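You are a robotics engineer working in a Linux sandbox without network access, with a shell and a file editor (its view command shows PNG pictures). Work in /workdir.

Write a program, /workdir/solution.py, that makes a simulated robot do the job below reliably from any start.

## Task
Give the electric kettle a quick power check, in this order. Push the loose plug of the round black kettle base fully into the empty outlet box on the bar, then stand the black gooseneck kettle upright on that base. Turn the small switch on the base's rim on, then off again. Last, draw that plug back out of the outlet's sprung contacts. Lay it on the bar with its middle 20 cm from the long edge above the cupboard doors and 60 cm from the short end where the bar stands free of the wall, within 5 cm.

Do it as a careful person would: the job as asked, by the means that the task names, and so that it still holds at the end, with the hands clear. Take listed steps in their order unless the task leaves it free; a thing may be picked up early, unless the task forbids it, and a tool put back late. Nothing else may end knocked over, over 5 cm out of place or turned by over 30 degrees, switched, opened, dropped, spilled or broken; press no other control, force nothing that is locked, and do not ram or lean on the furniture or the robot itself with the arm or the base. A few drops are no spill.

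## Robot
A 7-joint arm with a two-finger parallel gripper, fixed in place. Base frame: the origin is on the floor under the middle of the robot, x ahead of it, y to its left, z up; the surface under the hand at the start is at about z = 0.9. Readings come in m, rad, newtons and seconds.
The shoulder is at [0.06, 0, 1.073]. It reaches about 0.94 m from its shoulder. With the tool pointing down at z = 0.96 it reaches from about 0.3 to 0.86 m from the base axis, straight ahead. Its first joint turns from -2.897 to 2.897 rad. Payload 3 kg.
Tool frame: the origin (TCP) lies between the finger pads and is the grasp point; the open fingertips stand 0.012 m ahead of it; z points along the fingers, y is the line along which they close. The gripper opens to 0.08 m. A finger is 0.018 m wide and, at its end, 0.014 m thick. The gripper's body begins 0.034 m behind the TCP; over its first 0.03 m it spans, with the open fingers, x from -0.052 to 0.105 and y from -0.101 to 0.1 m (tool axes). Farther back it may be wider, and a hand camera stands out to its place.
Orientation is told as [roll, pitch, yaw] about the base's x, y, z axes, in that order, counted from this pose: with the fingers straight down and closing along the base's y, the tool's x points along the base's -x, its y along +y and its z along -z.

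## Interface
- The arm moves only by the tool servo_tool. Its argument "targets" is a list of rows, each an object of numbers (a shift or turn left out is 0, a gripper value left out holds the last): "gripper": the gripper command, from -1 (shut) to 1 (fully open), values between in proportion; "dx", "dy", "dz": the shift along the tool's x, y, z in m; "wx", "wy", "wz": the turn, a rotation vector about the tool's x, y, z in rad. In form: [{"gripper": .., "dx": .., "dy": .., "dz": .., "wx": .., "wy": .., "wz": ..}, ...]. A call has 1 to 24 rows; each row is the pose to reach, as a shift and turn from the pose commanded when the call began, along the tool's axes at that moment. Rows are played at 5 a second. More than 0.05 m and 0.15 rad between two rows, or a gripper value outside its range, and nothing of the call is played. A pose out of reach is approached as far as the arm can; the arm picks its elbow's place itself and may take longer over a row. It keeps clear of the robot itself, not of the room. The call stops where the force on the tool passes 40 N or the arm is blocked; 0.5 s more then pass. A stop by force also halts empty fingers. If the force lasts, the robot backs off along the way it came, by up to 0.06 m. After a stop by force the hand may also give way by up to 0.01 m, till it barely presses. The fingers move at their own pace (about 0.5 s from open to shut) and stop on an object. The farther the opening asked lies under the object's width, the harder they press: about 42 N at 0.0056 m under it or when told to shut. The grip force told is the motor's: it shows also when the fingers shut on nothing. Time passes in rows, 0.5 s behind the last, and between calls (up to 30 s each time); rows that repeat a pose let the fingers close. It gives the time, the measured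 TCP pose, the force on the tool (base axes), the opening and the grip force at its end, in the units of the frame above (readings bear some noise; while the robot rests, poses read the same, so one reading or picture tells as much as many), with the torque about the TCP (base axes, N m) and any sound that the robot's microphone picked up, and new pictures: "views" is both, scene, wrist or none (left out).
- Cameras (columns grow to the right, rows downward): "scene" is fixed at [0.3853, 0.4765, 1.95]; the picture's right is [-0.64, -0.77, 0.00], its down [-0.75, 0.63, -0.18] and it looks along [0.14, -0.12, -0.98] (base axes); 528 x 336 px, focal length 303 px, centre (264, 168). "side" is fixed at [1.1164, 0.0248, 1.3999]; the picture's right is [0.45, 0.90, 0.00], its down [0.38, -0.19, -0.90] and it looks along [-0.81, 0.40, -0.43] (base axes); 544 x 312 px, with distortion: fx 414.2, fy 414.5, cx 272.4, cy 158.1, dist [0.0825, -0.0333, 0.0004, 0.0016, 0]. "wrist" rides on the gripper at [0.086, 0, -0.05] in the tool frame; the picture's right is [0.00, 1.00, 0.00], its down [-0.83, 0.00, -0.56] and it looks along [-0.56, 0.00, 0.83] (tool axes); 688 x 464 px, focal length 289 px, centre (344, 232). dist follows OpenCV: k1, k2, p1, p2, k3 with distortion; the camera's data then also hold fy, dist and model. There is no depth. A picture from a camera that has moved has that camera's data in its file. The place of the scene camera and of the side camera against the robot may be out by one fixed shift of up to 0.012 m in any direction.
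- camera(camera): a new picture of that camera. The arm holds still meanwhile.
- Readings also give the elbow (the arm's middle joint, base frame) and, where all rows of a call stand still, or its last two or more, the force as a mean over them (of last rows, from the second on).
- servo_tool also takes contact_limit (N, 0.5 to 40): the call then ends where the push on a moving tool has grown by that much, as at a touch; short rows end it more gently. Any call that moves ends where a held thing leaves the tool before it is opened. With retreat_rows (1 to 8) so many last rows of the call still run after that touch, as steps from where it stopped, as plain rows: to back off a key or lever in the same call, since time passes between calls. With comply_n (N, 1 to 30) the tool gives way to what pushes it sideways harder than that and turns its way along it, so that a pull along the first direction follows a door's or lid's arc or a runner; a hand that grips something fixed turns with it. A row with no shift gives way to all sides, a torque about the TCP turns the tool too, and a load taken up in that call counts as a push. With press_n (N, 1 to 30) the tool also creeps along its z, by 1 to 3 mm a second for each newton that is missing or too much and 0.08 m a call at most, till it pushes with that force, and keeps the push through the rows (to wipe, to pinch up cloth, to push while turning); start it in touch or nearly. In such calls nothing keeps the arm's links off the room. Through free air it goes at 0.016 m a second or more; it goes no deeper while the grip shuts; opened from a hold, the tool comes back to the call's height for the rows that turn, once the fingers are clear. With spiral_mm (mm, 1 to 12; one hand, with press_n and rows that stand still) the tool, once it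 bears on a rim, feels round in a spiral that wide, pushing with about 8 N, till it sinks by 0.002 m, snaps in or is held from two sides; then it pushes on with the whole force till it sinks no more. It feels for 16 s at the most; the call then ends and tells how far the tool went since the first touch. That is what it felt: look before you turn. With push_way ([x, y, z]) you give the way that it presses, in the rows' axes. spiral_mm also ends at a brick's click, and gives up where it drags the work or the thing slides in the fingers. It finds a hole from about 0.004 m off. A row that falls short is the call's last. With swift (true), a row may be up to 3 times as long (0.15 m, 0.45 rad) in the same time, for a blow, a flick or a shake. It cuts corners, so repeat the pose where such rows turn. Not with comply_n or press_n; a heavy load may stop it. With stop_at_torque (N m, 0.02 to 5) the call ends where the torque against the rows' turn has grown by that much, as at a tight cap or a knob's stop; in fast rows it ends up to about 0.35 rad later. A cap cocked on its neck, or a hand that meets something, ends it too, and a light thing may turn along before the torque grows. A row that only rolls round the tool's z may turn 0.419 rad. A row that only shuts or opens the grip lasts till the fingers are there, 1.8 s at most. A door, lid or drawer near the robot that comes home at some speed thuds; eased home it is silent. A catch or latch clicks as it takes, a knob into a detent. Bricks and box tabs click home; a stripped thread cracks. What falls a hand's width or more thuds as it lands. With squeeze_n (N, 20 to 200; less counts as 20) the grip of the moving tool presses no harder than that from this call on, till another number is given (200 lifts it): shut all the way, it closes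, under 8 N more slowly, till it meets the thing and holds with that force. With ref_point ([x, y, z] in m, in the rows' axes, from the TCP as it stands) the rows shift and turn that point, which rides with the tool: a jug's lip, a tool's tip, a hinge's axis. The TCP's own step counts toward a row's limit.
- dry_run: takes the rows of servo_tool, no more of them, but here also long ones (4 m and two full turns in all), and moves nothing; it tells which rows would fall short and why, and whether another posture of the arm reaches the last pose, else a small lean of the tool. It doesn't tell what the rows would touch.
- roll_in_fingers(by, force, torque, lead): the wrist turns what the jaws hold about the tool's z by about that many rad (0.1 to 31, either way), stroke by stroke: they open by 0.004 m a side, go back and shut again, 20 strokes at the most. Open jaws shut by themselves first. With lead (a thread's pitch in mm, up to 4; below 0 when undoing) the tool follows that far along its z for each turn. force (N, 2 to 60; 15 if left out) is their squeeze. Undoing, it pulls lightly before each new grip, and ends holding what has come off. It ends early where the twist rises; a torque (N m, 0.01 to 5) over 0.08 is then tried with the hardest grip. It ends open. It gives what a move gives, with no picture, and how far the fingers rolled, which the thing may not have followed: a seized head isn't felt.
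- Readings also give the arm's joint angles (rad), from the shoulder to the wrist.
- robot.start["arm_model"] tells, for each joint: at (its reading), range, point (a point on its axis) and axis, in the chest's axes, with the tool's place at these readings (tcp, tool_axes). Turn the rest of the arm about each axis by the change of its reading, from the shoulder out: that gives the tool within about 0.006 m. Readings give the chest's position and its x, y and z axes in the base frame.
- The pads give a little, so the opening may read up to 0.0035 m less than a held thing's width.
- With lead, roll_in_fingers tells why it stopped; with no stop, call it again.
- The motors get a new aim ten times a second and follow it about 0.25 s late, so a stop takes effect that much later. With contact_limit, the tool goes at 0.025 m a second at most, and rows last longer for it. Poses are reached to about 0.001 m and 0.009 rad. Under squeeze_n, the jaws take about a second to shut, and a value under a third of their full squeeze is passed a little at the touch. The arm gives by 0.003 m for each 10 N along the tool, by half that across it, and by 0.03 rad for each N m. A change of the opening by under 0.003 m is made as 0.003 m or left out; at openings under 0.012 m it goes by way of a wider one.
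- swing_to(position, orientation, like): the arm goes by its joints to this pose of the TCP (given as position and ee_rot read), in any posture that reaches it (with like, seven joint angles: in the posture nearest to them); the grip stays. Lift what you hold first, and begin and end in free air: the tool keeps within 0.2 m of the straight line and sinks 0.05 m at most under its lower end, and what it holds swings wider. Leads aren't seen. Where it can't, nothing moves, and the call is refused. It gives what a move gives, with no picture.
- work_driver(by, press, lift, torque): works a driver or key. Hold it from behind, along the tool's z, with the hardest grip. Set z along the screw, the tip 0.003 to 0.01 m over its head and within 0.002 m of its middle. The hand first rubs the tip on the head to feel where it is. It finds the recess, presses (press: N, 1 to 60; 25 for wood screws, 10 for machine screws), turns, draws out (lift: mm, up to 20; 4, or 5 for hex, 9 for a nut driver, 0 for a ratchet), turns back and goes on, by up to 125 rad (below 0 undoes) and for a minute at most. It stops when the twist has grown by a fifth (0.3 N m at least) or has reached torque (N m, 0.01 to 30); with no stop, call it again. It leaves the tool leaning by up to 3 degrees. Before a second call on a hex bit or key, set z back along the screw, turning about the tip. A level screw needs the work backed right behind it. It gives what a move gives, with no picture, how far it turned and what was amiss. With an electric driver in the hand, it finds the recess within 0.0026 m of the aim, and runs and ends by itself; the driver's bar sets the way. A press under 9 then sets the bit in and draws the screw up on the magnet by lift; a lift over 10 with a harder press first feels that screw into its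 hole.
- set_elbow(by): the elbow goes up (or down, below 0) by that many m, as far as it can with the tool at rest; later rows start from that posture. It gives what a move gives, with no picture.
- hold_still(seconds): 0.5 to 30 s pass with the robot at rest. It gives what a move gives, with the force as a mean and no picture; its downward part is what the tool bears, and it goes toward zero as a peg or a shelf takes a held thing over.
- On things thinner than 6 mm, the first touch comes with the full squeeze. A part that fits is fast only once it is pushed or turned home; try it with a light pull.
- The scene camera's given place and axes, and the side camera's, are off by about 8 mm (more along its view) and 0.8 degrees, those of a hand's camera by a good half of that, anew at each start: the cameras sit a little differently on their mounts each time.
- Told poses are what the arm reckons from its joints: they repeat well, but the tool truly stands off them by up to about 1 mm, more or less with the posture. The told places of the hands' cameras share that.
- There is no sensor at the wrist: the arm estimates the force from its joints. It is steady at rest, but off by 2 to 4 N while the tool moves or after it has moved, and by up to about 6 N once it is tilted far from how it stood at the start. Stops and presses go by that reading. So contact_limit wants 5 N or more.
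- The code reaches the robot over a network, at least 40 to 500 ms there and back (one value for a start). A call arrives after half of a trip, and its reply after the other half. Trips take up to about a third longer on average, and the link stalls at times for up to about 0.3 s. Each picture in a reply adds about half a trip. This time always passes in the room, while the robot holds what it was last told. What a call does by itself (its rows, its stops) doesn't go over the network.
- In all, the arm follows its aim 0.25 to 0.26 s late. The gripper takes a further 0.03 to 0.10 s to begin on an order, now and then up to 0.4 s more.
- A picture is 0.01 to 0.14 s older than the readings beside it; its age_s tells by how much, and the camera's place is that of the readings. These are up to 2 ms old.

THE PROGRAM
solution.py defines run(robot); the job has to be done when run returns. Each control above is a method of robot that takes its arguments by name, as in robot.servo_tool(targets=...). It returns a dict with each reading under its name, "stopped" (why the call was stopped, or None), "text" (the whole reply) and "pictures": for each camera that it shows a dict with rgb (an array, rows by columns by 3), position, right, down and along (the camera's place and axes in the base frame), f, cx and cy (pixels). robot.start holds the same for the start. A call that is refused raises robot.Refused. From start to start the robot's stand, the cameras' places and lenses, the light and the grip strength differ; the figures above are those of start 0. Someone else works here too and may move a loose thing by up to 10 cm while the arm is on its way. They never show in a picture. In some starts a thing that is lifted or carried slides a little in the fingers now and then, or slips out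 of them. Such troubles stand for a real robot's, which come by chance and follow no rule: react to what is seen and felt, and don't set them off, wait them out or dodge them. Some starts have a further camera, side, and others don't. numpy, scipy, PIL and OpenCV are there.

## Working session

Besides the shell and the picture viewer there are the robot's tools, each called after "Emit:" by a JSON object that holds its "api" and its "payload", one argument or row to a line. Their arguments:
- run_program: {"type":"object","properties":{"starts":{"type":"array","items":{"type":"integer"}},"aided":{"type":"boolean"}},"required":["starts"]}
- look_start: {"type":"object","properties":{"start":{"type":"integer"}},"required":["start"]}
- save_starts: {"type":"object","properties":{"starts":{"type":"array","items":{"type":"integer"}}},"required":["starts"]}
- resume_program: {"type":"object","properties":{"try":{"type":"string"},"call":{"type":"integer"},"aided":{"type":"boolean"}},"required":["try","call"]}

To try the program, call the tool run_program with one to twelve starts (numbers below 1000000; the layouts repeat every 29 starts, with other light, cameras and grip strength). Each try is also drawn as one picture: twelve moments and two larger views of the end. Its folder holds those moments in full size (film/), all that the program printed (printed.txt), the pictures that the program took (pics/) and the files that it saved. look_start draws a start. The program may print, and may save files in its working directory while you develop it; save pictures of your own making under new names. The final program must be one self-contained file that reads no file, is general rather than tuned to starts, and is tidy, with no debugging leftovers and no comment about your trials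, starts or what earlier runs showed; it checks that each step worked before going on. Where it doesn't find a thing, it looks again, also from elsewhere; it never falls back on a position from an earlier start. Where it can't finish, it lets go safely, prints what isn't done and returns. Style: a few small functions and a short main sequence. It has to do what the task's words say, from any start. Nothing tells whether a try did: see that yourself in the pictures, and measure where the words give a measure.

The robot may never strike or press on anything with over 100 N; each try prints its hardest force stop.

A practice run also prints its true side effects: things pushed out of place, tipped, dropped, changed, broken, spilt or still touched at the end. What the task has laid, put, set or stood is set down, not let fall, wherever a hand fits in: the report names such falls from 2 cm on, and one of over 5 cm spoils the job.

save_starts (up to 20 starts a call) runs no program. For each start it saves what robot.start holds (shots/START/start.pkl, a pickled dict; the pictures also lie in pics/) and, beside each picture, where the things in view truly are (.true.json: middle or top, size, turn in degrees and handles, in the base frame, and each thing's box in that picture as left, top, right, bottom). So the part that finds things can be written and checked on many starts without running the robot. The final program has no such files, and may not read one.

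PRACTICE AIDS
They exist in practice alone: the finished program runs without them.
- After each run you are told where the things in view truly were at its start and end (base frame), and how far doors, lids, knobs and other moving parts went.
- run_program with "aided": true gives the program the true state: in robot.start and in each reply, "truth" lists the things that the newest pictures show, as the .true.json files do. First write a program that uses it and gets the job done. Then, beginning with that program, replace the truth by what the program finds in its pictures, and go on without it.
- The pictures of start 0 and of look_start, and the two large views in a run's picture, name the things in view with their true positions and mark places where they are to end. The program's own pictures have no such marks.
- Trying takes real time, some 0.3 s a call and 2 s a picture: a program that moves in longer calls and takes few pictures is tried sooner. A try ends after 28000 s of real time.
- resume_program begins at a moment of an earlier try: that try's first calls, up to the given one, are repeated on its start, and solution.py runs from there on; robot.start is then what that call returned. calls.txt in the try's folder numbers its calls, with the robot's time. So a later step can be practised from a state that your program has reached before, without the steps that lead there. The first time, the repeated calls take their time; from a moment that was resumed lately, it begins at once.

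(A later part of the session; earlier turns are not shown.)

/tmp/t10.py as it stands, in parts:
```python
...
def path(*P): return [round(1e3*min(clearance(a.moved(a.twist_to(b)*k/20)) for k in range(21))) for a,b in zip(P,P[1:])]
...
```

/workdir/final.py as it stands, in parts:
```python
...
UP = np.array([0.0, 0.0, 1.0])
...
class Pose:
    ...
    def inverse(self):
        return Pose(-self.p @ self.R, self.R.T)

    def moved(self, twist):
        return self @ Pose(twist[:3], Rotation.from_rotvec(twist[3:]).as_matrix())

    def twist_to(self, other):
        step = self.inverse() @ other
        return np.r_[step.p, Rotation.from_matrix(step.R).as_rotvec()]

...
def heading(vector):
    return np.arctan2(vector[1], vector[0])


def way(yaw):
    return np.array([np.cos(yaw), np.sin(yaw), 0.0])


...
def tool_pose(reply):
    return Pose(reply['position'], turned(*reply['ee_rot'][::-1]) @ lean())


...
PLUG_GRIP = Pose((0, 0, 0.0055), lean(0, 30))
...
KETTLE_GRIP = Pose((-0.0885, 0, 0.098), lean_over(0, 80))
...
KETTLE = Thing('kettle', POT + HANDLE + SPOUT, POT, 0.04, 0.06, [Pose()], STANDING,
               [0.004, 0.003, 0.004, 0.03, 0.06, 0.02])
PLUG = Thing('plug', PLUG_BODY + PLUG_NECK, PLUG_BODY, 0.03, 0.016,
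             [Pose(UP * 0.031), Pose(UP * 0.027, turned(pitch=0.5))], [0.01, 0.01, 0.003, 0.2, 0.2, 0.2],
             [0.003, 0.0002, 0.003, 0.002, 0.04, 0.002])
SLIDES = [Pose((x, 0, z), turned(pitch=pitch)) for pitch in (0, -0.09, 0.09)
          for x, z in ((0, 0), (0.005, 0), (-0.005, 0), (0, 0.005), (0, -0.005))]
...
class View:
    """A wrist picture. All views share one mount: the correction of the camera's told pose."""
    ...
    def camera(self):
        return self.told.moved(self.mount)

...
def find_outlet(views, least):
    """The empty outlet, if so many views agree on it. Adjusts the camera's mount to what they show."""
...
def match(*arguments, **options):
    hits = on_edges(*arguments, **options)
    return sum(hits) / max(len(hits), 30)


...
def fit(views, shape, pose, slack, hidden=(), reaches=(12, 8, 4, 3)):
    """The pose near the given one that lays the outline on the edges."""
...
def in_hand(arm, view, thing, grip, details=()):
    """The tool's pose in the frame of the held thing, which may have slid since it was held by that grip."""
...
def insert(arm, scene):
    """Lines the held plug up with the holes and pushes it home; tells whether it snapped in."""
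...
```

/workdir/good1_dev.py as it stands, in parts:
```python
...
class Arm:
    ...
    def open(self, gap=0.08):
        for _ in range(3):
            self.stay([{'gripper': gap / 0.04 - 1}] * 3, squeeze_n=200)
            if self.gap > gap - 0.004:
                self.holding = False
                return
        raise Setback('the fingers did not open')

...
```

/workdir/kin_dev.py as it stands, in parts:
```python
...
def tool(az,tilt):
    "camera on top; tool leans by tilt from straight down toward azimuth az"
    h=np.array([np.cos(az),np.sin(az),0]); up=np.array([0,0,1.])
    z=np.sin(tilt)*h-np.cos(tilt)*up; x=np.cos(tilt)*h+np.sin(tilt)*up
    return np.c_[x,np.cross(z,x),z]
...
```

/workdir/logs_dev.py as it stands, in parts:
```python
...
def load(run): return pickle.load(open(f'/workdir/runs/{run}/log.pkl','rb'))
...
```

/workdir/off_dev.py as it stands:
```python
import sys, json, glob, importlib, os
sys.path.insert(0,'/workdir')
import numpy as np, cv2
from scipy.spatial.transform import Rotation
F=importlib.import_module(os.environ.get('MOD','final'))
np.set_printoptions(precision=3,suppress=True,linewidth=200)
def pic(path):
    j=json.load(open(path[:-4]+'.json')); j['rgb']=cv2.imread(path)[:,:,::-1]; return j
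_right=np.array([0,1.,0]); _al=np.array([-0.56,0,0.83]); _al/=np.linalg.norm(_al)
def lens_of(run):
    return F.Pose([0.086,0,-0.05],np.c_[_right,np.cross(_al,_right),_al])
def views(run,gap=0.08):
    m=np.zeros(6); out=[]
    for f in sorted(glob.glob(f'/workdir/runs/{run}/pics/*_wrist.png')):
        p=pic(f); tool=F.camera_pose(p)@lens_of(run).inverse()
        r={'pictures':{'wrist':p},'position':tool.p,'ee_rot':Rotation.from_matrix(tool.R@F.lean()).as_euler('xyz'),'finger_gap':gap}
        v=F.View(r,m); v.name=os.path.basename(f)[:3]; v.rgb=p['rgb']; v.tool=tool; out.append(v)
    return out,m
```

Emit:
{"api": "run_program", "payload": {
  "starts": [113,122],
  "aided": true
}}

```text
start 113: the program ran to its end; ended at 305 s after 132 calls; force stops 0; side effects: none; picture: runs/028_start113/film.png
truly, at the start (base frame, m): kettle base plug middle [0.6, 0.28, 0.921], turned 180.0 degrees; socket middle [0.726, 0.34, 0.962], turned -90.0 degrees; gooseneck kettle middle [0.42, 0.707, 0.975], turned 90.0 degrees; kettle's base top [0.435, 0.425, 0.918], turned 90.0 degrees; kettle switch middle [0.327, 0.425, 0.925], turned to -0.0 degrees (shut 0.0, open 14.0); kettle base middle [0.417, 0.425, 0.912], turned 90.0 degrees; kettle base cord middle [0.585, 0.384, 0.928]; kettle lid middle [0.42, 0.7, 1.059], turned 90.0 degrees
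truly, at the end (base frame, m): kettle base plug middle [0.493, 0.253, 0.919], turned 163.0 degrees; socket middle [0.726, 0.34, 0.962], turned -90.0 degrees; gooseneck kettle middle [0.44, 0.431, 0.993], turned 77.0 degrees; kettle's base top [0.438, 0.424, 0.918], turned 89.0 degrees; kettle switch middle [0.33, 0.427, 0.925], turned to -0.0 degrees (shut 0.0, open 14.0); kettle lid middle [0.438, 0.425, 1.077], turned 77.0 degrees; kettle base cord middle [0.547, 0.342, 0.917]; kettle base middle [0.42, 0.425, 0.912], turned 89.0 degrees; hopper lid middle [0.485, -0.16, 1.256], turned 90.0 degrees; dosing cup middle [0.35, -0.03, 0.925], turned 90.0 degrees; grinder switch middle [0.388, -0.16, 1.102], turned to 0.0 degrees (shut 0.0, open 60.0); burr grinder middle [0.463, -0.16, 1.074], turned 90.0 degrees; burr grinder plug middle [0.712, 0.02, 0.962], turned -90.0 degrees; burr grinder cord middle [0.633, -0.038, 0.906]; steel grounds cup middle [0.42, -0.16, 0.957], turned 90.0 degrees
truly, parts that move: kettle switch turns from 0 (shut) to 14 (open) degrees: -0 at the start, -0 to 14 on the way, -0 at the end; grinder switch turns from 0 (shut) to 60 (open) degrees: 0 at the start, 0 to 0 on the way, 0 at the end; dial turns from 0 (shut) to 355 (open) degrees: 0 at the start, 0 to 0 on the way, 0 at the end; cup cupboard door turns from 0 (shut) to 108 (open) degrees: 0 at the start, 0 to 0 on the way, 0 at the end
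The power check is done.

start 122: the program ran to its end; ended at 273 s after 132 calls; force stops 0; side effects: none; picture: runs/028_start122/film.png
truly, at the start (base frame, m): kettle base plug middle [0.65, 0.28, 0.921], turned 180.0 degrees; socket middle [0.776, 0.34, 0.962], turned -90.0 degrees; gooseneck kettle middle [0.47, 0.707, 0.975], turned 90.0 degrees; kettle's base top [0.485, 0.425, 0.918], turned 90.0 degrees; kettle switch middle [0.377, 0.425, 0.925], turned to -0.0 degrees (shut 0.0, open 14.0)
truly, at the end (base frame, m): kettle base plug middle [0.544, 0.254, 0.919], turned 163.0 degrees; socket middle [0.776, 0.34, 0.962], turned -90.0 degrees; gooseneck kettle middle [0.491, 0.43, 0.993], turned 76.0 degrees; kettle's base top [0.488, 0.424, 0.918], turned 89.0 degrees; kettle switch middle [0.38, 0.426, 0.925], turned to -0.0 degrees (shut 0.0, open 14.0); kettle lid middle [0.489, 0.423, 1.077], turned 76.0 degrees; kettle base cord middle [0.598, 0.343, 0.917]; kettle base middle [0.471, 0.424, 0.912], turned 89.0 degrees; hopper lid middle [0.535, -0.16, 1.256], turned 90.0 degrees; dosing cup middle [0.4, -0.03, 0.925], turned 90.0 degrees; grinder switch middle [0.438, -0.16, 1.102], turned to 0.0 degrees (shut 0.0, open 60.0); burr grinder middle [0.513, -0.16, 1.074], turned 90.0 degrees; burr grinder plug middle [0.762, 0.02, 0.962], turned -90.0 degrees; burr grinder cord middle [0.683, -0.038, 0.906]; steel grounds cup middle [0.47, -0.16, 0.957], turned 90.0 degrees
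truly, parts that move: kettle switch turns from 0 (shut) to 14 (open) degrees: -0 at the start, -0 to 14 on the way, -0 at the end; grinder switch turns from 0 (shut) to 60 (open) degrees: 0 at the start, 0 to 0 on the way, 0 at the end; dial turns from 0 (shut) to 355 (open) degrees: 0 at the start, 0 to 0 on the way, 0 at the end; cup cupboard door turns from 0 (shut) to 108 (open) degrees: 0 at the start, 0 to 0 on the way, 0 at the end
The power check is done.
```

View /tmp/b.png

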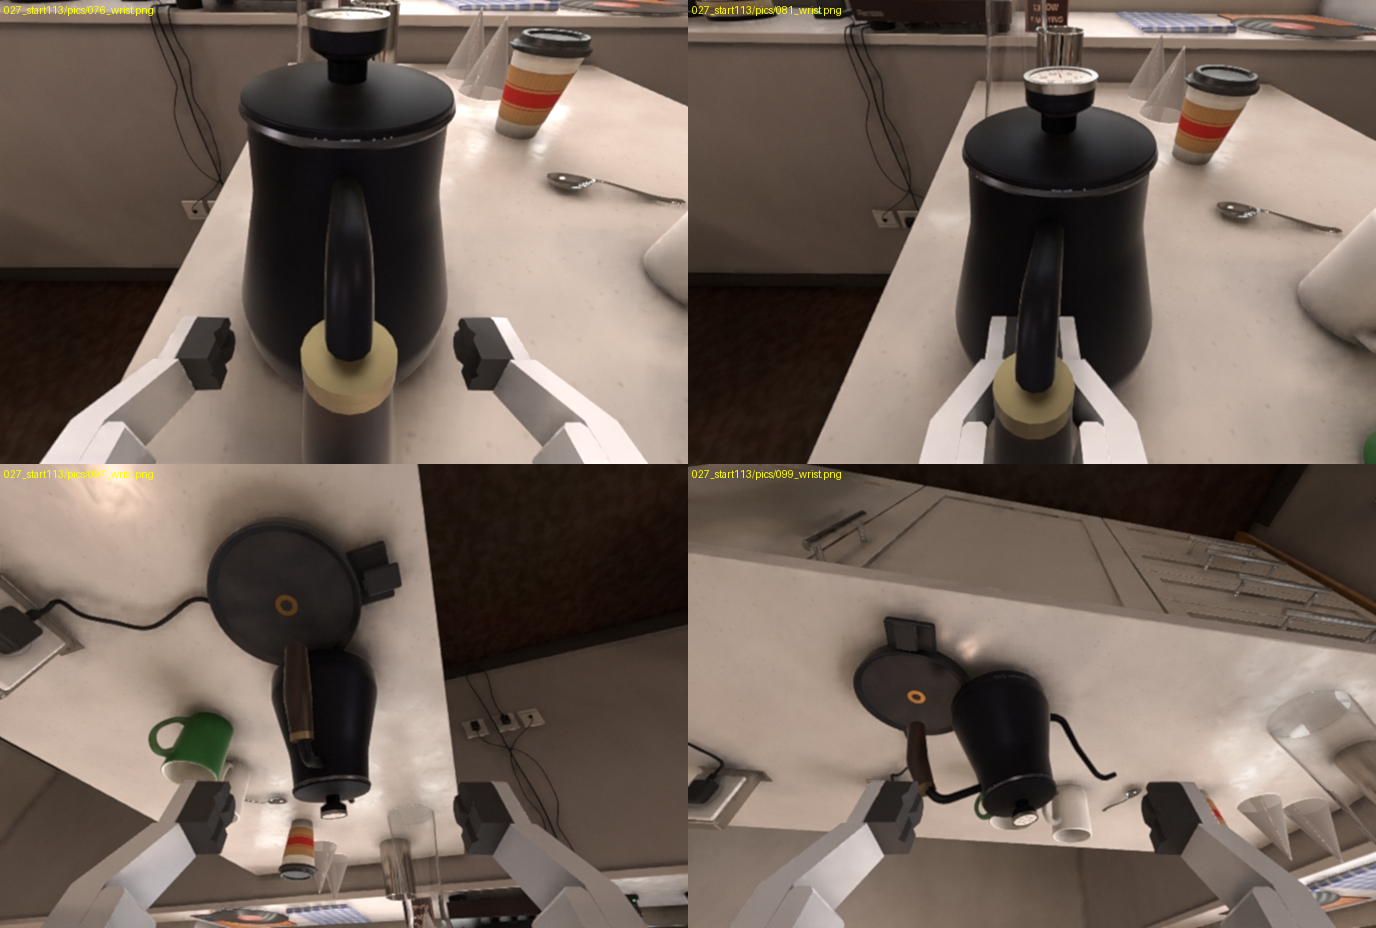

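```bash
cd /workdir && cat > solution.py <<'EOF'
def run(robot):
    r = robot.start
    print('AT', r['time'], r['position'], r['ee_rot'], 'F', r['force'], 'T', r['ft_torque'], 'gap', r['finger_gap'], r['grip_force'], r['stopped'])
    print([l for l in r['text'].splitlines() if l.startswith(('heard', 'stopped'))])
    r = robot.camera(camera='wrist')
    for t in r.get('truth', []):
        if t['name'] in ('kettle base plug', 'gooseneck kettle'):
            print({k: v for k, v in t.items() if k in ('name', 'centre', 'yaw', 'tilt')})
EOF
cat > /tmp/ih.py <<'EOF'
import sys; sys.path.insert(0,'/workdir')
from off_dev import *
from types import SimpleNamespace
def go(run,names,thing,grip,gap):
    vs,m=views(run)
    F.find_outlet(vs[1:6],3); F.find_outlet(vs[1:8],5)
    vs2,m2=views(run,gap); m2[:]=m
    for v in vs2:
        if v.name in names:
            arm=SimpleNamespace(pose=v.tool)
            g=F.in_hand(arm,v,thing,grip); t=grip.twist_to(g)
            print(run,v.name,'tool',v.tool.p,'in_hand',(t[:3]*1e3).round(1),np.degrees(t[3:]).round(1),'match %.2f'%F.match([v],thing.core,v.tool@g.inverse()))
            best=[]
            for z in np.arange(-0.03,0.011,0.005):
              for x in (-0.01,0,0.01):
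                for pitch in (-0.6,-0.3,0,0.3,0.6) if thing is F.PLUG else (-0.1,0,0.1):
                    nom=v.tool@grip.inverse()
                    p=F.fit([v],thing.core,(nom+F.UP*z+F.way(F.heading(v.tool.R[:,2]))*x).moved(np.array([0,0,0,0,pitch,0])),thing.play)
                    best.append((F.match([v],thing.core,p),p))
            mm,p=max(best,key=lambda b:b[0]); t=nom.twist_to(p); tt=grip.twist_to(p.inverse()@v.tool)
            print('   wide search: match %.2f'%mm,'thing moved (own axes)',(t[:3]*1e3).round(1),np.degrees(t[3:]).round(1),'at',p.p)
go('027_start113',('081',),F.KETTLE,F.KETTLE_GRIP,0.0)
go('027_start122',('043','046','053','056','089'),F.PLUG,F.PLUG_GRIP,0.036)
EOF
OMP_NUM_THREADS=1 python /tmp/ih.py
```

```text
027_start113 081 tool [0.421 0.613 1.037] in_hand [0. 0. 0.] [0. 0. 0.] match 0.23
   wide search: match 0.64 thing moved (own axes) [ 14.4 -12.3 -26.8] [-1.8 -0.8 -0.3] at [0.434 0.716 0.912]
027_start122 043 tool [0.693 0.341 0.961] in_hand [-1.7  0.  -4.4] [ 0.  -0.7 -0. ] match 0.50
   wide search: match 0.96 thing moved (own axes) [ -1.3  -0.3 -17.9] [ 0.1 -8.6 -0. ] at [0.717 0.341 0.962]
027_start122 046 tool [0.711 0.341 0.971] in_hand [ 0.6  0.1 -9.8] [ 0.1 -1.5 -0.1] match 0.50
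   wide search: match 0.98 thing moved (own axes) [  1.6  -0.4 -16.8] [  0.1 -23.9  -0. ] at [0.734 0.341 0.969]
027_start122 053 tool [0.697 0.341 0.972] in_hand [-2.7  0.1  2.3] [ 0.  -0.2 -0. ] match 0.47
   wide search: match 1.00 thing moved (own axes) [  3.1  -0.6 -13.5] [  0.  -32.6  -0. ] at [0.715 0.341 0.964]
027_start122 056 tool [0.717 0.34  0.96 ] in_hand [ 2.7  0.2 -9.7] [-0.  -0.7  0. ] match 0.83
   wide search: match 0.94 thing moved (own axes) [  3.4  -0.5 -13.6] [  0.  -32.8   0. ] at [0.736 0.341 0.956]
027_start122 089 tool [0.694 0.34  0.961] in_hand [-0.3  0.1  2.7] [0.  0.3 0. ] match 1.00
   wide search: match 1.00 thing moved (own axes) [-1.6 -0.1  2.1] [0.  0.2 0. ] at [0.697 0.34  0.962]
```

Emit:
{"api": "resume_program", "payload": {
  "try": "027_start113",
  "call": 62,
  "aided": true
}}

```text
start 113: the program ran to its end; ended at 157 s after 1 calls; force stops 0; side effects: kettle is still touched; picture: runs/029_start113/film.png
truly, at the start (base frame, m): kettle base plug middle [0.6, 0.28, 0.921], turned 180.0 degrees; socket middle [0.726, 0.34, 0.962], turned -90.0 degrees; gooseneck kettle middle [0.42, 0.707, 0.975], turned 90.0 degrees; kettle's base top [0.435, 0.425, 0.918], turned 90.0 degrees; kettle switch middle [0.327, 0.425, 0.925], turned to -0.0 degrees (shut 0.0, open 14.0); kettle base middle [0.417, 0.425, 0.912], turned 90.0 degrees; kettle base cord middle [0.585, 0.384, 0.928]; kettle lid middle [0.42, 0.7, 1.059], turned 90.0 degrees
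truly, at the end (base frame, m): kettle base plug middle [0.712, 0.34, 0.962], turned -90.0 degrees; socket middle [0.726, 0.34, 0.962], turned -90.0 degrees; gooseneck kettle middle [0.436, 0.704, 0.996], turned 83.0 degrees; kettle's base top [0.438, 0.424, 0.918], turned 89.0 degrees; kettle switch middle [0.33, 0.426, 0.925], turned to -0.0 degrees (shut 0.0, open 14.0); kettle lid middle [0.432, 0.701, 1.079], turned 83.0 degrees; kettle base middle [0.421, 0.424, 0.912], turned 89.0 degrees; mug middle [0.67, 0.57, 0.947], turned -70.0 degrees; mug middle [0.7, 0.7, 0.947], turned -120.0 degrees; kettle base cord middle [0.621, 0.376, 0.911]; teaspoon middle [0.72, 0.84, 0.907], turned 165.0 degrees; glass carafe middle [0.4, 1.035, 1.017], turned 28.0 degrees
truly, parts that move: kettle switch turns from 0 (shut) to 14 (open) degrees: -0 at the start, -0 to -0 on the way, -0 at the end; grinder switch turns from 0 (shut) to 60 (open) degrees: 0 at the start, 0 to 0 on the way, 0 at the end; dial turns from 0 (shut) to 355 (open) degrees: 0 at the start, 0 to 0 on the way, 0 at the end
AT 156.0 [0.4209, 0.6131, 1.0376] [0.029, 1.402, -1.541] F [1.0, 1.8, -12.9] T [-1.0, 0.32, -0.12] gap 0.0 30.5 None
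[]
{'name': 'kettle base plug', 'centre': [0.712, 0.34, 0.962], 'yaw': -90.0, 'tilt': 90}
{'name': 'gooseneck kettle', 'centre': [0.436, 0.704, 0.996], 'yaw': 83.0, 'tilt': 3}
```

Emit:
{"api": "resume_program", "payload": {
  "try": "027_start122",
  "call": 33,
  "aided": true
}}

```text
start 122: the program ran to its end; ended at 84 s after 1 calls; force stops 0; side effects: kettle base plug is still touched; picture: runs/030_start122/film.png
truly, at the start (base frame, m): kettle base plug middle [0.65, 0.28, 0.921], turned 180.0 degrees; socket middle [0.776, 0.34, 0.962], turned -90.0 degrees; gooseneck kettle middle [0.47, 0.707, 0.975], turned 90.0 degrees; kettle's base top [0.485, 0.425, 0.918], turned 90.0 degrees; kettle switch middle [0.377, 0.425, 0.925], turned to -0.0 degrees (shut 0.0, open 14.0)
truly, at the end (base frame, m): kettle base plug middle [0.729, 0.341, 0.959], turned -91.0 degrees; socket middle [0.776, 0.34, 0.962], turned -90.0 degrees; gooseneck kettle middle [0.47, 0.707, 0.975], turned 90.0 degrees; kettle's base top [0.485, 0.425, 0.918], turned 90.0 degrees; kettle switch middle [0.377, 0.425, 0.925], turned to -0.0 degrees (shut 0.0, open 14.0); kettle base cord middle [0.653, 0.388, 0.913]; kettle base middle [0.467, 0.425, 0.912], turned 90.0 degrees; mug middle [0.72, 0.57, 0.947], turned -70.0 degrees; burr grinder plug middle [0.762, 0.02, 0.962], turned -90.0 degrees; mug middle [0.75, 0.7, 0.947], turned -120.0 degrees; burr grinder cord middle [0.683, -0.038, 0.906]; kettle lid middle [0.47, 0.7, 1.059], turned 90.0 degrees
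truly, parts that move: kettle switch turns from 0 (shut) to 14 (open) degrees: -0 at the start, -0 to -0 on the way, -0 at the end; grinder switch turns from 0 (shut) to 60 (open) degrees: 0 at the start, 0 to 0 on the way, 0 at the end; dial turns from 0 (shut) to 355 (open) degrees: 0 at the start, 0 to 0 on the way, 0 at the end
AT 83.8 [0.6946, 0.3407, 0.9615] [0.004, 1.047, -3.142] F [-0.9, -2.8, 1.5] T [0.04, 0.3, 0.37] gap 0.0351 29.5 None
[]
{'name': 'kettle base plug', 'centre': [0.729, 0.341, 0.959], 'yaw': -91.0, 'tilt': 81}
{'name': 'gooseneck kettle', 'centre': [0.47, 0.707, 0.975], 'yaw': 90.0, 'tilt': 0}
```

```bash
cd /workdir && cat > /tmp/gf.py <<'EOF'
import pickle,glob,os
for run in sorted(glob.glob('/workdir/runs/02[3568]_*')):
    if not os.path.exists(run+'/log.pkl'): continue
    log=pickle.load(open(run+'/log.pkl','rb'))
    out=[]
    for tag,r,p in log:
        if r['grip_force']>5 and r['finger_gap']<0.045:
            k=(tag.split(':')[0][:5],round(r['grip_force']))
            if not out or out[-1][0]!=k[0] or abs(out[-1][1]-k[1])>1: out.append(k)
    print(run[-12:],' '.join('%s=%d'%k for k in out))
EOF
python /tmp/gf.py; grep -n "def shut" -A8 good1_dev.py; grep -n "squeeze" good1_dev.py
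```

```text
/023_start19 plug_=42 plug_=31 plug_=41 plug_=43 stand=35 work_=33 work_=26 put_p=42
/023_start20 plug_=39 plug_=28 plug_=39 let_g=39 plug_=39 let_g=39 plug_=39 stand=22 stand=24 work_=30 work_=28 put_p=39
/023_start21 plug_=34 plug_=26
/023_start22 plug_=35 stand=20
/023_start23 plug_=36 stand=27 work_=22 work_=28 put_p=37 put_p=27 put_p=36
/023_start24 move_=24 move_=26 plug_=43 stand=34 work_=23 work_=26 put_p=43
/023_start25 move_=35 plug_=43 stand=30 stand=32 work_=32 work_=25 put_p=43
/023_start26 move_=29 plug_=34 stand=27 stand=31 work_=27 put_p=36 put_p=34
/025_start20 plug_=39 plug_=28 plug_=39 stand=32 work_=30 work_=27 put_p=39
/025_start21 plug_=34 plug_=24 plug_=19 let_g=19 plug_=34 plug_=32 plug_=34 stand=28 work_=26 work_=31 put_p=34
/025_start22 plug_=36 stand=20 work_=26 work_=29 put_p=36 put_p=28 put_p=17 put_p=20 let_g=18 put_p=36
/025_start26 move_=29 plug_=35 stand=28 work_=26 work_=28 put_p=35
/025_start27 plug_=39 stand=33 stand=39 let_g=39
/025_start28 move_=38 plug_=38 stand=31 work_=29 put_p=38
/025_start29 move_=34 plug_=40 stand=33 work_=32 work_=24 put_p=41
/025_start30 plug_=35 plug_=23 plug_=20 let_g=18 plug_=34 plug_=36 plug_=34 plug_=32 plug_=30 plug_=33 stand=19 stand=21 work_=28 put_p=35
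/026_start27 plug_=39 stand=32 stand=39 let_g=39 stand=33 work_=19 work_=28 put_p=39
/026_start31 plug_=32 stand=26 stand=32 let_g=32 stand=18 work_=25 work_=32 put_p=32
/026_start32 plug_=34 stand=28 stand=34 let_g=34 stand=23 stand=25 work_=22 work_=30 put_p=34
/026_start33 plug_=32 plug_=34 plug_=32 stand=27 stand=33 let_g=33 stand=27 work_=24 work_=32 put_p=33
/026_start34 plug_=44 stand=37 let_g=36 stand=36 work_=31 work_=27 put_p=44
/026_start35 plug_=41 stand=34 let_g=33 stand=34 work_=32 work_=30 work_=24 put_p=41
/026_start36 plug_=44 stand=31 stand=36 let_g=36 stand=36 work_=34 work_=26 put_p=44
/026_start37 plug_=43 stand=32 stand=34 work_=33 work_=25 put_p=43
028_start113 plug_=36 stand=28 stand=30 work_=27 work_=29 put_p=36
028_start122 plug_=32 plug_=34 plug_=32 stand=27 stand=29 work_=24 work_=33 put_p=33
436:    def shut(self, **options):
437-        self.stay([{'gripper': -1}] * 4, **options)
438-
439-    def open(self, gap=0.08):
440-        for _ in range(3):
441-            self.stay([{'gripper': gap / 0.04 - 1}] * 3, squeeze_n=200)
442-            if self.gap > gap - 0.004:
443-                self.holding = False
444-                return
441:            self.stay([{'gripper': gap / 0.04 - 1}] * 3, squeeze_n=200)
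633:    arm.shut(squeeze_n=30)
```

Emit:
{"api": "resume_program", "payload": {
  "try": "027_start113",
  "call": 60,
  "aided": true
}}

```text
start 113: the program ran to its end; ended at 153 s after 1 calls; force stops 0; side effects: kettle is still touched; picture: runs/031_start113/film.png
truly, at the start (base frame, m): kettle base plug middle [0.6, 0.28, 0.921], turned 180.0 degrees; socket middle [0.726, 0.34, 0.962], turned -90.0 degrees; gooseneck kettle middle [0.42, 0.707, 0.975], turned 90.0 degrees; kettle's base top [0.435, 0.425, 0.918], turned 90.0 degrees; kettle switch middle [0.327, 0.425, 0.925], turned to -0.0 degrees (shut 0.0, open 14.0); kettle base middle [0.417, 0.425, 0.912], turned 90.0 degrees; kettle base cord middle [0.585, 0.384, 0.928]; kettle lid middle [0.42, 0.7, 1.059], turned 90.0 degrees
truly, at the end (base frame, m): kettle base plug middle [0.712, 0.34, 0.962], turned -90.0 degrees; socket middle [0.726, 0.34, 0.962], turned -90.0 degrees; gooseneck kettle middle [0.432, 0.705, 0.977], turned 84.0 degrees; kettle's base top [0.438, 0.424, 0.918], turned 89.0 degrees; kettle switch middle [0.33, 0.426, 0.925], turned to -0.0 degrees (shut 0.0, open 14.0); kettle lid middle [0.431, 0.701, 1.06], turned 84.0 degrees; kettle base middle [0.421, 0.424, 0.912], turned 89.0 degrees; mug middle [0.67, 0.57, 0.947], turned -70.0 degrees; mug middle [0.7, 0.7, 0.947], turned -120.0 degrees; kettle base cord middle [0.621, 0.376, 0.911]; teaspoon middle [0.72, 0.84, 0.907], turned 165.0 degrees; glass carafe middle [0.4, 1.035, 1.017], turned 28.0 degrees
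truly, parts that move: kettle switch turns from 0 (shut) to 14 (open) degrees: -0 at the start, -0 to -0 on the way, -0 at the end; grinder switch turns from 0 (shut) to 60 (open) degrees: 0 at the start, 0 to 0 on the way, 0 at the end; dial turns from 0 (shut) to 355 (open) degrees: 0 at the start, 0 to 0 on the way, 0 at the end
AT 152.8 [0.4203, 0.6134, 1.0179] [-0.037, 1.388, -1.602] F [0.8, 1.4, -9.1] T [-0.19, 0.49, -0.12] gap 0.0 30.2 None
[]
{'name': 'kettle base plug', 'centre': [0.712, 0.34, 0.962], 'yaw': -90.0, 'tilt': 90}
{'name': 'gooseneck kettle', 'centre': [0.432, 0.705, 0.977], 'yaw': 84.0, 'tilt': 2}
```

Emit:
{"api": "resume_program", "payload": {
  "try": "027_start122",
  "call": 30,
  "aided": true
}}

```text
start 122: the program ran to its end; ended at 75 s after 1 calls; force stops 0; side effects: kettle base plug is still touched; picture: runs/032_start122/film.png
truly, at the start (base frame, m): kettle base plug middle [0.65, 0.28, 0.921], turned 180.0 degrees; socket middle [0.776, 0.34, 0.962], turned -90.0 degrees; gooseneck kettle middle [0.47, 0.707, 0.975], turned 90.0 degrees; kettle's base top [0.485, 0.425, 0.918], turned 90.0 degrees; kettle switch middle [0.377, 0.425, 0.925], turned to -0.0 degrees (shut 0.0, open 14.0)
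truly, at the end (base frame, m): kettle base plug middle [0.649, 0.279, 0.928], turned 180.0 degrees; socket middle [0.776, 0.34, 0.962], turned -90.0 degrees; gooseneck kettle middle [0.47, 0.707, 0.975], turned 90.0 degrees; kettle's base top [0.485, 0.425, 0.918], turned 90.0 degrees; kettle switch middle [0.377, 0.425, 0.925], turned to -0.0 degrees (shut 0.0, open 14.0); kettle base cord middle [0.634, 0.383, 0.931]; kettle base middle [0.467, 0.425, 0.912], turned 90.0 degrees; burr grinder plug middle [0.762, 0.02, 0.962], turned -90.0 degrees; mug middle [0.72, 0.57, 0.947], turned -70.0 degrees; burr grinder cord middle [0.683, -0.038, 0.906]; dosing cup middle [0.4, -0.03, 0.925], turned 90.0 degrees; mug middle [0.75, 0.7, 0.947], turned -120.0 degrees
truly, parts that move: kettle switch turns from 0 (shut) to 14 (open) degrees: -0 at the start, -0 to -0 on the way, -0 at the end; grinder switch turns from 0 (shut) to 60 (open) degrees: 0 at the start, 0 to 0 on the way, 0 at the end; dial turns from 0 (shut) to 355 (open) degrees: 0 at the start, 0 to 0 on the way, 0 at the end
AT 75.0 [0.6493, 0.2805, 0.9624] [0.014, -0.527, 1.565] F [0.5, -2.5, -0.4] T [-0.03, 0.21, 0.13] gap 0.0351 29.2 None
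[]
{'name': 'kettle base plug', 'centre': [0.649, 0.279, 0.928], 'yaw': 180.0, 'tilt': 2}
{'name': 'gooseneck kettle', 'centre': [0.47, 0.707, 0.975], 'yaw': 90.0, 'tilt': 0}
```

Emit:
{"api": "resume_program", "payload": {
  "try": "027_start113",
  "call": 59,
  "aided": true
}}

```text
start 113: the program ran to its end; ended at 152 s after 1 calls; force stops 0; side effects: kettle is still touched; picture: runs/033_start113/film.png
truly, at the start (base frame, m): kettle base plug middle [0.6, 0.28, 0.921], turned 180.0 degrees; socket middle [0.726, 0.34, 0.962], turned -90.0 degrees; gooseneck kettle middle [0.42, 0.707, 0.975], turned 90.0 degrees; kettle's base top [0.435, 0.425, 0.918], turned 90.0 degrees; kettle switch middle [0.327, 0.425, 0.925], turned to -0.0 degrees (shut 0.0, open 14.0); kettle base middle [0.417, 0.425, 0.912], turned 90.0 degrees; kettle base cord middle [0.585, 0.384, 0.928]; kettle lid middle [0.42, 0.7, 1.059], turned 90.0 degrees
truly, at the end (base frame, m): kettle base plug middle [0.712, 0.34, 0.962], turned -90.0 degrees; socket middle [0.726, 0.34, 0.962], turned -90.0 degrees; gooseneck kettle middle [0.42, 0.709, 0.975], turned 90.0 degrees; kettle's base top [0.438, 0.424, 0.918], turned 89.0 degrees; kettle switch middle [0.33, 0.426, 0.925], turned to -0.0 degrees (shut 0.0, open 14.0); kettle lid middle [0.42, 0.702, 1.059], turned 90.0 degrees; kettle base middle [0.421, 0.424, 0.912], turned 89.0 degrees; mug middle [0.67, 0.57, 0.947], turned -70.0 degrees; mug middle [0.7, 0.7, 0.947], turned -120.0 degrees; kettle base cord middle [0.621, 0.376, 0.911]; teaspoon middle [0.72, 0.84, 0.907], turned 165.0 degrees; glass carafe middle [0.4, 1.035, 1.017], turned 28.0 degrees
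truly, parts that move: kettle switch turns from 0 (shut) to 14 (open) degrees: -0 at the start, -0 to -0 on the way, -0 at the end; grinder switch turns from 0 (shut) to 60 (open) degrees: 0 at the start, 0 to 0 on the way, 0 at the end; dial turns from 0 (shut) to 355 (open) degrees: 0 at the start, 0 to 0 on the way, 0 at the end
AT 151.2 [0.4195, 0.6115, 0.9969] [-0.002, 1.4, -1.571] F [1.4, -1.4, -0.8] T [0.07, 0.27, 0.12] gap 0.0 29.2 None
[]
{'name': 'kettle base plug', 'centre': [0.712, 0.34, 0.962], 'yaw': -90.0, 'tilt': 90}
{'name': 'gooseneck kettle', 'centre': [0.42, 0.709, 0.975], 'yaw': 90.0, 'tilt': 0}
```

Emit:
{"api": "resume_program", "payload": {
  "try": "027_start122",
  "call": 29,
  "aided": true
}}

```text
start 122: the program ran to its end; ended at 74 s after 1 calls; force stops 0; side effects: kettle base plug is still touched; picture: runs/034_start122/film.png
truly, at the start (base frame, m): kettle base plug middle [0.65, 0.28, 0.921], turned 180.0 degrees; socket middle [0.776, 0.34, 0.962], turned -90.0 degrees; gooseneck kettle middle [0.47, 0.707, 0.975], turned 90.0 degrees; kettle's base top [0.485, 0.425, 0.918], turned 90.0 degrees; kettle switch middle [0.377, 0.425, 0.925], turned to -0.0 degrees (shut 0.0, open 14.0)
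truly, at the end (base frame, m): kettle base plug middle [0.649, 0.28, 0.921], turned 180.0 degrees; socket middle [0.776, 0.34, 0.962], turned -90.0 degrees; gooseneck kettle middle [0.47, 0.707, 0.975], turned 90.0 degrees; kettle's base top [0.485, 0.425, 0.918], turned 90.0 degrees; kettle switch middle [0.377, 0.425, 0.925], turned to -0.0 degrees (shut 0.0, open 14.0); kettle base cord middle [0.635, 0.384, 0.928]; kettle base middle [0.467, 0.425, 0.912], turned 90.0 degrees; burr grinder plug middle [0.762, 0.02, 0.962], turned -90.0 degrees; mug middle [0.72, 0.57, 0.947], turned -70.0 degrees; burr grinder cord middle [0.683, -0.038, 0.906]; dosing cup middle [0.4, -0.03, 0.925], turned 90.0 degrees; mug middle [0.75, 0.7, 0.947], turned -120.0 degrees
truly, parts that move: kettle switch turns from 0 (shut) to 14 (open) degrees: -0 at the start, -0 to -0 on the way, -0 at the end; grinder switch turns from 0 (shut) to 60 (open) degrees: 0 at the start, 0 to 0 on the way, 0 at the end; dial turns from 0 (shut) to 355 (open) degrees: 0 at the start, 0 to 0 on the way, 0 at the end
AT 73.6 [0.6493, 0.2801, 0.9376] [0.014, -0.527, 1.565] F [0.8, -2.1, 1.9] T [-0.13, 0.2, 0.36] gap 0.036 32.9 None
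[]
{'name': 'kettle base plug', 'centre': [0.649, 0.28, 0.921], 'yaw': 180.0, 'tilt': 1}
{'name': 'gooseneck kettle', 'centre': [0.47, 0.707, 0.975], 'yaw': 90.0, 'tilt': 0}
```

```bash
cd /workdir && cat > /tmp/ih2.py <<'EOF'
import sys,glob; sys.path.insert(0,'/workdir')
from off_dev import *
from types import SimpleNamespace
from multiprocessing import Pool
def one(path):
    run=path.split('/')[-1]
    try:
        vs,m=views(run)
        F.find_outlet(vs[1:6],3); F.find_outlet(vs[1:8],5)
    except Exception as e: return run+' '+str(e)
    out=[run]
    for thing,grip,gap,sel in ((F.PLUG,F.PLUG_GRIP,0.036,lambda t:abs(t.p[2]-0.9615)<0.004 and abs(t.R[2,2]+0.5)<0.05 and t.R[0,2]>0.8),
                               (F.KETTLE,F.KETTLE_GRIP,0.0,lambda t:1.03<t.p[2]<1.05 and abs(t.R[2,2]+0.17)<0.06)):
        vs2,m2=views(run,gap); m2[:]=m
        for v in [v for v in vs2 if sel(v.tool)][:(1 if thing is F.PLUG else 2)]:
            g=F.in_hand(SimpleNamespace(pose=v.tool),v,thing,grip); t=grip.twist_to(g)
            out.append('%s %s %s %.2f'%(thing.name[0],(t[:3]*1e3).round(0).astype(int),np.degrees(t[3:]).round(0).astype(int),F.match([v],thing.core,v.tool@g.inverse())))
    return ' | '.join(out)
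runs=sorted(glob.glob('/workdir/runs/02[127]_*'))
with Pool(4) as p:
    for o in p.imap(one,runs): print(o)
EOF
OMP_NUM_THREADS=1 python /tmp/ih2.py
```

```text
021_start10 | p [-1  0  2] [ 0 -1  0] 1.00 | k [ 0 -3  0] [-1  2  0] 0.67 | k [ 0 -2 -1] [0 1 0] 0.63
021_start8 | p [0 0 2] [0 0 0] 1.00 | k [-1 -2 -1] [-1  1  0] 0.71 | k [ 0 -1 -2] [-1 -1  0] 0.72
022_start11416 | p [-1  0  0] [ 0 -3  0] 0.99 | k [ 5 -6 -1] [0 5 2] 0.85
022_start133921 | p [-2  0  2] [ 0 -2  0] 0.99 | k [-2  1  0] [0 1 0] 0.76 | k [ 0 -1 -1] [-1  0  0] 0.77
022_start2113 | p [-1  0  1] [0 0 0] 0.99 | k [-2 -1 -2] [2 2 0] 0.75 | k [ 1 -3 -3] [0 0 0] 0.79
022_start23517 | p [1 1 0] [0 0 0] 0.98 | k [-2  0 -2] [0 1 0] 0.77 | k [ 1 -1 -3] [0 0 0] 0.78
022_start270022 | p [-1  0  0] [ 0 -5  0] 0.98 | k [ 0  0 -1] [1 1 0] 0.67 | k [ 1  1 -2] [ 1 -1  0] 0.71
022_start41618 | p [1 0 1] [0 7 0] 1.00 | k [ 0  2 -2] [1 2 0] 0.72 | k [ 2  2 -3] [1 1 0] 0.77
022_start512123 | p [0 0 1] [ 0 -1  0] 1.00 | k [ 0 -3 -2] [-1  2  0] 0.74 | k [ 1 -3 -3] [-1  1  0] 0.76
022_start5214 | p [-1  0  0] [ 0 -3  0] 0.99 | k [-1 -2 -2] [-1  1  0] 0.75 | k [ 2 -1 -2] [0 0 0] 0.77
022_start67719 | p [0 0 0] [ 0 -1  0] 1.00 | k [-2 -1 -3] [0 2 0] 0.77 | k [ 1 -1 -3] [0 0 0] 0.79
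022_start7315 | p [ 1 -1  0] [ 0 -3  0] 0.98 | k [-2 -2 -1] [1 2 0] 0.74 | k [ 0 -3 -2] [0 0 0] 0.78
022_start804224 | p [-1  0  1] [ 0 -1  0] 1.00 | k [-1 -1 -3] [2 2 0] 0.73 | k [ 1 -2 -4] [1 1 0] 0.76
022_start90820 | p [-1  0  0] [ 0 -5  0] 0.98 | k [-2 -6 -2] [-2  1  1] 0.68 | k [-1  1 -2] [2 2 0] 0.58
027_start113 | p [-1  0  2] [0 1 0] 1.00 | k [0 0 0] [0 0 0] 0.23 | k [ 1 -3 -1] [0 0 0] 0.79
027_start114 | p [-1  0  0] [ 0 -4  0] 0.98 | k [-1 -3 -1] [-1  1  0] 0.75 | k [ 1 -3 -2] [0 1 0] 0.76
027_start115 | p [ 0  0 -1] [ 0 -2  0] 1.00 | k [ 0 -3 -2] [-1  1  0] 0.66 | k [ 2 -2 -3] [0 0 0] 0.65
027_start116 | p [-1  0  2] [0 0 0] 0.99 | k [-2  0 -1] [0 0 0] 0.70 | k [ 0  0 -1] [0 0 0] 0.82
027_start117 | p [-2  0  0] [ 0 -2  0] 1.00 | k [-1 -1 -2] [0 2 0] 0.76 | k [ 2  0 -3] [0 1 0] 0.80
027_start118 | p [-1  0  0] [0 0 0] 0.99 | k [ 0  0 -2] [1 1 0] 0.72 | k [ 2 -1 -3] [0 0 0] 0.75
027_start119 | p [ 0 -1  3] [0 7 0] 1.00 | k [ 0 -1 -3] [-1  2  0] 0.72 | k [ 5 -6 -2] [0 7 2] 0.72
027_start120 | p [-1  0  2] [0 0 0] 0.91 | k [-1 -4 -3] [0 2 0] 0.75 | k [ 1 -7 -4] [-2  1  1] 0.79
027_start121 | p [ 1  0 -1] [0 0 0] 1.00 | k [-1 -2 -3] [0 0 0] 0.79 | k [ 1 -2 -4] [0 0 0] 0.77
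027_start122 | p [-2  0 -4] [ 0 -1  0] 0.50 | k [-1 -1  0] [0 1 0] 0.65 | k [2 0 0] [0 1 0] 0.69
027_start123 | p [1 0 0] [ 0 -1  0] 0.96 | k [-1  1 -2] [0 1 0] 0.70 | k [ 1  1 -2] [1 0 0] 0.69
027_start124 | p [-2  0  2] [0 0 0] 1.00 | k [-2  0 -1] [0 1 0] 0.78 | k [ 1  2 -1] [ 2 -1  0] 0.80
```

```bash
cd /workdir && cp final.py solution.py && cat > /tmp/ih3.py <<'EOF'
import sys,pickle,glob,os
sys.path.insert(0,'/workdir')
from final import *
from multiprocessing import Pool
np.set_printoptions(linewidth=200,suppress=True)
def raw(tool,view,thing,grip):
    poses=[fit([view],thing.core,tool@slide@grip.inverse(),thing.play) for slide in SLIDES]
    m=np.array([match([view],thing.core,p) for p in poses])
    return poses[np.argmax(m>m.max()-0.04)],m.max()
def one(run):
    log=pickle.load(open(run+'/log.pkl','rb')); mount=np.zeros(6)
    def V(e,gap=None): return View({**e[1],'pictures':e[2],**({'finger_gap':gap} if gap else {})},mount)
    sv=[V(e) for e in log if e[2] and e[0].startswith('survey')]
    try: find_outlet(sv[:5],3); find_outlet(sv,5)
    except Exception: return []
    pics=[e for e in log if e[2]]
    first=lambda f:[e for e in pics if f(e[0])]
    g=first(lambda t:t.startswith('plug_in') and 'grasp' in t); i=first(lambda t:'insert' in t); k=first(lambda t:t.startswith('stand') and 'hold' in t)
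    cases=[('plug lift',g[1],PLUG,PLUG_GRIP,0.036)] if len(g)>1 else []
    if i and len(g)==2: cases.append(('plug outlet',i[0],PLUG,PLUG_GRIP,None))
    if k: cases.append(('kettle lift',k[0],KETTLE,KETTLE_GRIP,None))
    out=[]
    for name,e,thing,grip,gap in cases:
        v,tool=V(e,gap),tool_pose(e[1]); true,m0=raw(tool,v,thing,grip)
        row=[(m0,norm(true.p-(tool@grip.inverse()).p))]
        for d in (0.006,0.009,0.012,0.016,0.02):
            p,m=raw(tool,v,thing,grip+UP*-d); row.append((m,norm(p.p-true.p)))
        out.append((name,row))
    return out
runs=[r for r in sorted(glob.glob('/workdir/runs/02[3568]_*')) if os.path.exists(r+'/log.pkl')]
with Pool(4) as p: res=sum(p.map(one,runs),[])
for name in ('plug lift','plug outlet','kettle lift'):
    a=np.array([r for n,r in res if n==name]); print(name,len(a))
    print('  unslid: match',np.sort(a[:,0,0]).round(2)[[0,1,2,len(a)//2,-1]],'max shift mm',np.sort(a[:,0,1])[-3:].round(4)*1e3)
    for j,d in enumerate((6,9,12,16,20),1):
        bad=a[:,j,1]>(0.004 if 'plug' in name else 0.007)
        print('  slide',d,'wrong',bad.sum(),'top matches of the wrong',np.sort(a[bad,j,0])[::-1][:6].round(2),'their errors',(a[bad,j,1][np.argsort(-a[bad,j,0])][:6]*1e3).round(0))
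EOF
OMP_NUM_THREADS=1 python /tmp/ih3.py
```

```text
plug lift 26
  unslid: match [0.99 1.   1.   1.   1.  ] max shift mm [2.5 2.5 2.9]
  slide 6 wrong 0 top matches of the wrong [] their errors []
  slide 9 wrong 8 top matches of the wrong [0.89 0.81 0.81 0.76 0.74 0.73] their errors [21.  8.  7.  5.  5.  4.]
  slide 12 wrong 26 top matches of the wrong [0.9  0.85 0.79 0.61 0.6  0.59] their errors [22. 20. 20. 20. 19. 13.]
  slide 16 wrong 25 top matches of the wrong [0.92 0.89 0.83 0.8  0.71 0.7 ] their errors [22. 20. 20. 20. 22. 21.]
  slide 20 wrong 24 top matches of the wrong [0.9  0.85 0.85 0.83 0.76 0.74] their errors [22. 20. 21. 20. 21. 21.]
plug outlet 20
  unslid: match [0.96 0.97 0.99 1.   1.  ] max shift mm [ 2.5  3.  17.9]
  slide 6 wrong 2 top matches of the wrong [1.   0.93] their errors [18. 19.]
  slide 9 wrong 3 top matches of the wrong [1.   0.62 0.6 ] their errors [18.  8.  5.]
  slide 12 wrong 20 top matches of the wrong [0.97 0.93 0.84 0.6  0.56 0.55] their errors [18. 17. 19. 18.  6.  7.]
  slide 16 wrong 20 top matches of the wrong [0.67 0.65 0.61 0.57 0.55 0.53] their errors [22. 22. 18. 22.  4. 23.]
  slide 20 wrong 20 top matches of the wrong [0.74 0.74 0.65 0.63 0.62 0.6 ] their errors [23. 23. 22. 19. 22. 22.]
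kettle lift 25
  unslid: match [0.66 0.67 0.67 0.74 0.79] max shift mm [5.  5.  5.2]
  slide 6 wrong 0 top matches of the wrong [] their errors []
  slide 9 wrong 0 top matches of the wrong [] their errors []
  slide 12 wrong 0 top matches of the wrong [] their errors []
  slide 16 wrong 1 top matches of the wrong [0.44] their errors [20.]
  slide 20 wrong 7 top matches of the wrong [0.4  0.39 0.39 0.38 0.37 0.37] their errors [17. 23. 19. 30. 17. 24.]
```

```bash
cd /workdir && grep -h "in_hand plug" -H runs/02[3568]_*/log.txt | awk -F'in_hand plug' '{print $1, $2}' | sed 's/runs\///; s/\/log.txt://' | awk '{k=$1; c[k]++; if (c[k]==1) print}'
```

```text
023_start19     [ 0.7 -0.2 -1.3] [ 0.1 -0.1 -0.1] 1.0
023_start20     [-0.3 -0.2  0.4] [ 0.1  0.3 -0.1] 1.0
023_start22     [ 0.5 -0.2 -1. ] [ 0.  -2.2 -0.1] 1.0
023_start23     [-0.7 -0.2  0.1] [ 0.1  0.5 -0. ] 1.0
023_start24     [0.9 0.  0.8] [ 0.1  0.1 -0.1] 1.0
023_start25     [ 1.1 -0.1 -0. ] [ 0.2 -0.2 -0.1] 1.0
023_start26     [-0.   0.   0.1] [ 0.1 -0.  -0.1] 0.97
025_start20     [ 0.8 -0.1  1.3] [ 0.1  1.2 -0. ] 1.0
025_start21     [0. 0. 0.] [0. 0. 0.] 0.17
025_start22     [ 1.1 -0.2  0.1] [ 0.  -1.8 -0. ] 1.0
025_start26     [-0.4 -0.1  0.2] [ 0.1  0.6 -0.1] 0.99
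025_start27     [1.3 0.1 1.6] [ 0.1 -0.4 -0.1] 1.0
025_start28     [ 0.8  0.1 -0.9] [ 0.2  0.1 -0.1] 0.97
025_start29     [-0.2  0.1  0.9] [ 0.1  0.1 -0. ] 1.0
025_start30     [0. 0. 0.] [0. 0. 0.] 0.17
026_start27     [-0.1  0.   0.9] [ 0.2 -0.4 -0.1] 1.0
026_start31     [-0.4  0.2 -1.4] [ 0.1 -0.1 -0.1] 1.0
026_start32     [ 1.6  0.  -0.2] [ 0.2  0.1 -0.1] 1.0
026_start33     [-0.  -0.1 -0.1] [ 0.1  0.1 -0. ] 1.0
026_start34     [ 0.7 -0.1 -0.5] [ 0.1  0.1 -0.1] 1.0
026_start35     [ 1.1 -0.2  0.9] [0.  0.3 0. ] 1.0
026_start36     [ 0.2 -0.2 -0.9] [ 0.1  0.2 -0. ] 1.0
026_start37     [-0.3  0.2  0.6] [ 0.1 -0.1 -0. ] 1.0
028_start113     [-0.4  0.   1.2] [ 0.1 -0.2 -0.1] 1.0
028_start122     [0.1 0.1 0.6] [0.  0.8 0. ] 1.0
```

```bash
cd /workdir && cat > /tmp/ih4.py <<'EOF'
exec(open('/tmp/ih3.py').read().split('def one')[0])
def one(run):
    log=pickle.load(open(run+'/log.pkl','rb')); mount=np.zeros(6)
    def V(e,gap=None): return View({**e[1],'pictures':e[2],**({'finger_gap':gap} if gap else {})},mount)
    sv=[V(e) for e in log if e[2] and e[0].startswith('survey')]
    try: find_outlet(sv[:5],3); find_outlet(sv,5)
    except Exception: return ''
    pics=[e for e in log if e[2]]
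    i=[e for e in pics if 'insert' in e[0]]
    if not i: return ''
    e=i[0]; v,tool=V(e),tool_pose(e[1]); nom=tool@PLUG_GRIP.inverse()
    poses=[fit([v],PLUG.core,tool@s@PLUG_GRIP.inverse(),PLUG.play) for s in SLIDES]
    far=[(k,round(match([v],PLUG.core,p),2),(nom.twist_to(p)*[1e3,1e3,1e3,57,57,57]).round(1).tolist()) for k,p in enumerate(poses) if norm(p.p-nom.p)>0.008 and match([v],PLUG.core,p)>0.8]
    return run[-12:]+' '+str(far) if far else ''
runs=[r for r in sorted(glob.glob('/workdir/runs/02[3568]_*')) if os.path.exists(r+'/log.pkl')]
with Pool(4) as p: print('\n'.join(o for o in p.map(one,runs) if o))
EOF
OMP_NUM_THREADS=1 python /tmp/ih4.py; grep -c . runs/023_start21/log.txt; grep -h "in_hand" runs/023_start21/log.txt; cat runs/023_start21/printed.txt
```

```text
/023_start20 [(12, np.float64(0.94), [18.5, 0.0, -0.7, 0.1, 4.9, -0.0])]
/023_start23 [(4, np.float64(0.96), [17.7, 0.0, 2.3, 0.0, -1.5, 0.0]), (12, np.float64(0.94), [17.6, 0.0, 0.3, 0.0, 6.2, 0.0])]
/023_start25 [(6, np.float64(0.94), [17.8, 0.0, 2.9, 0.1, -3.6, 0.0])]
/026_start35 [(12, np.float64(0.93), [19.4, 0.0, 0.0, 0.0, 6.8, 0.0])]
028_start122 [(14, np.float64(0.96), [15.7, 0.1, 1.9, -0.0, 6.5, -0.0])]
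80
CASE ('slip', 1, 1.9)
Setback: the plug is not in the fingers
Setback: stopped in row 9: the force on the tool changed by as much as was asked; the commanded pose now lies on the row's line, as far along as the tool got
Setback: stopped in row 11: the force on the tool changed by as much as was asked; the commanded pose now lies on the row's line, as far along as the tool got
Setback: stopped in row 10: the force on the tool changed by as much as was asked; the commanded pose now lies on the row's line, as far along as the tool got
Not done: plugging in; standing the kettle on its base; turning the switch on and off; unplugging and laying the plug down
```

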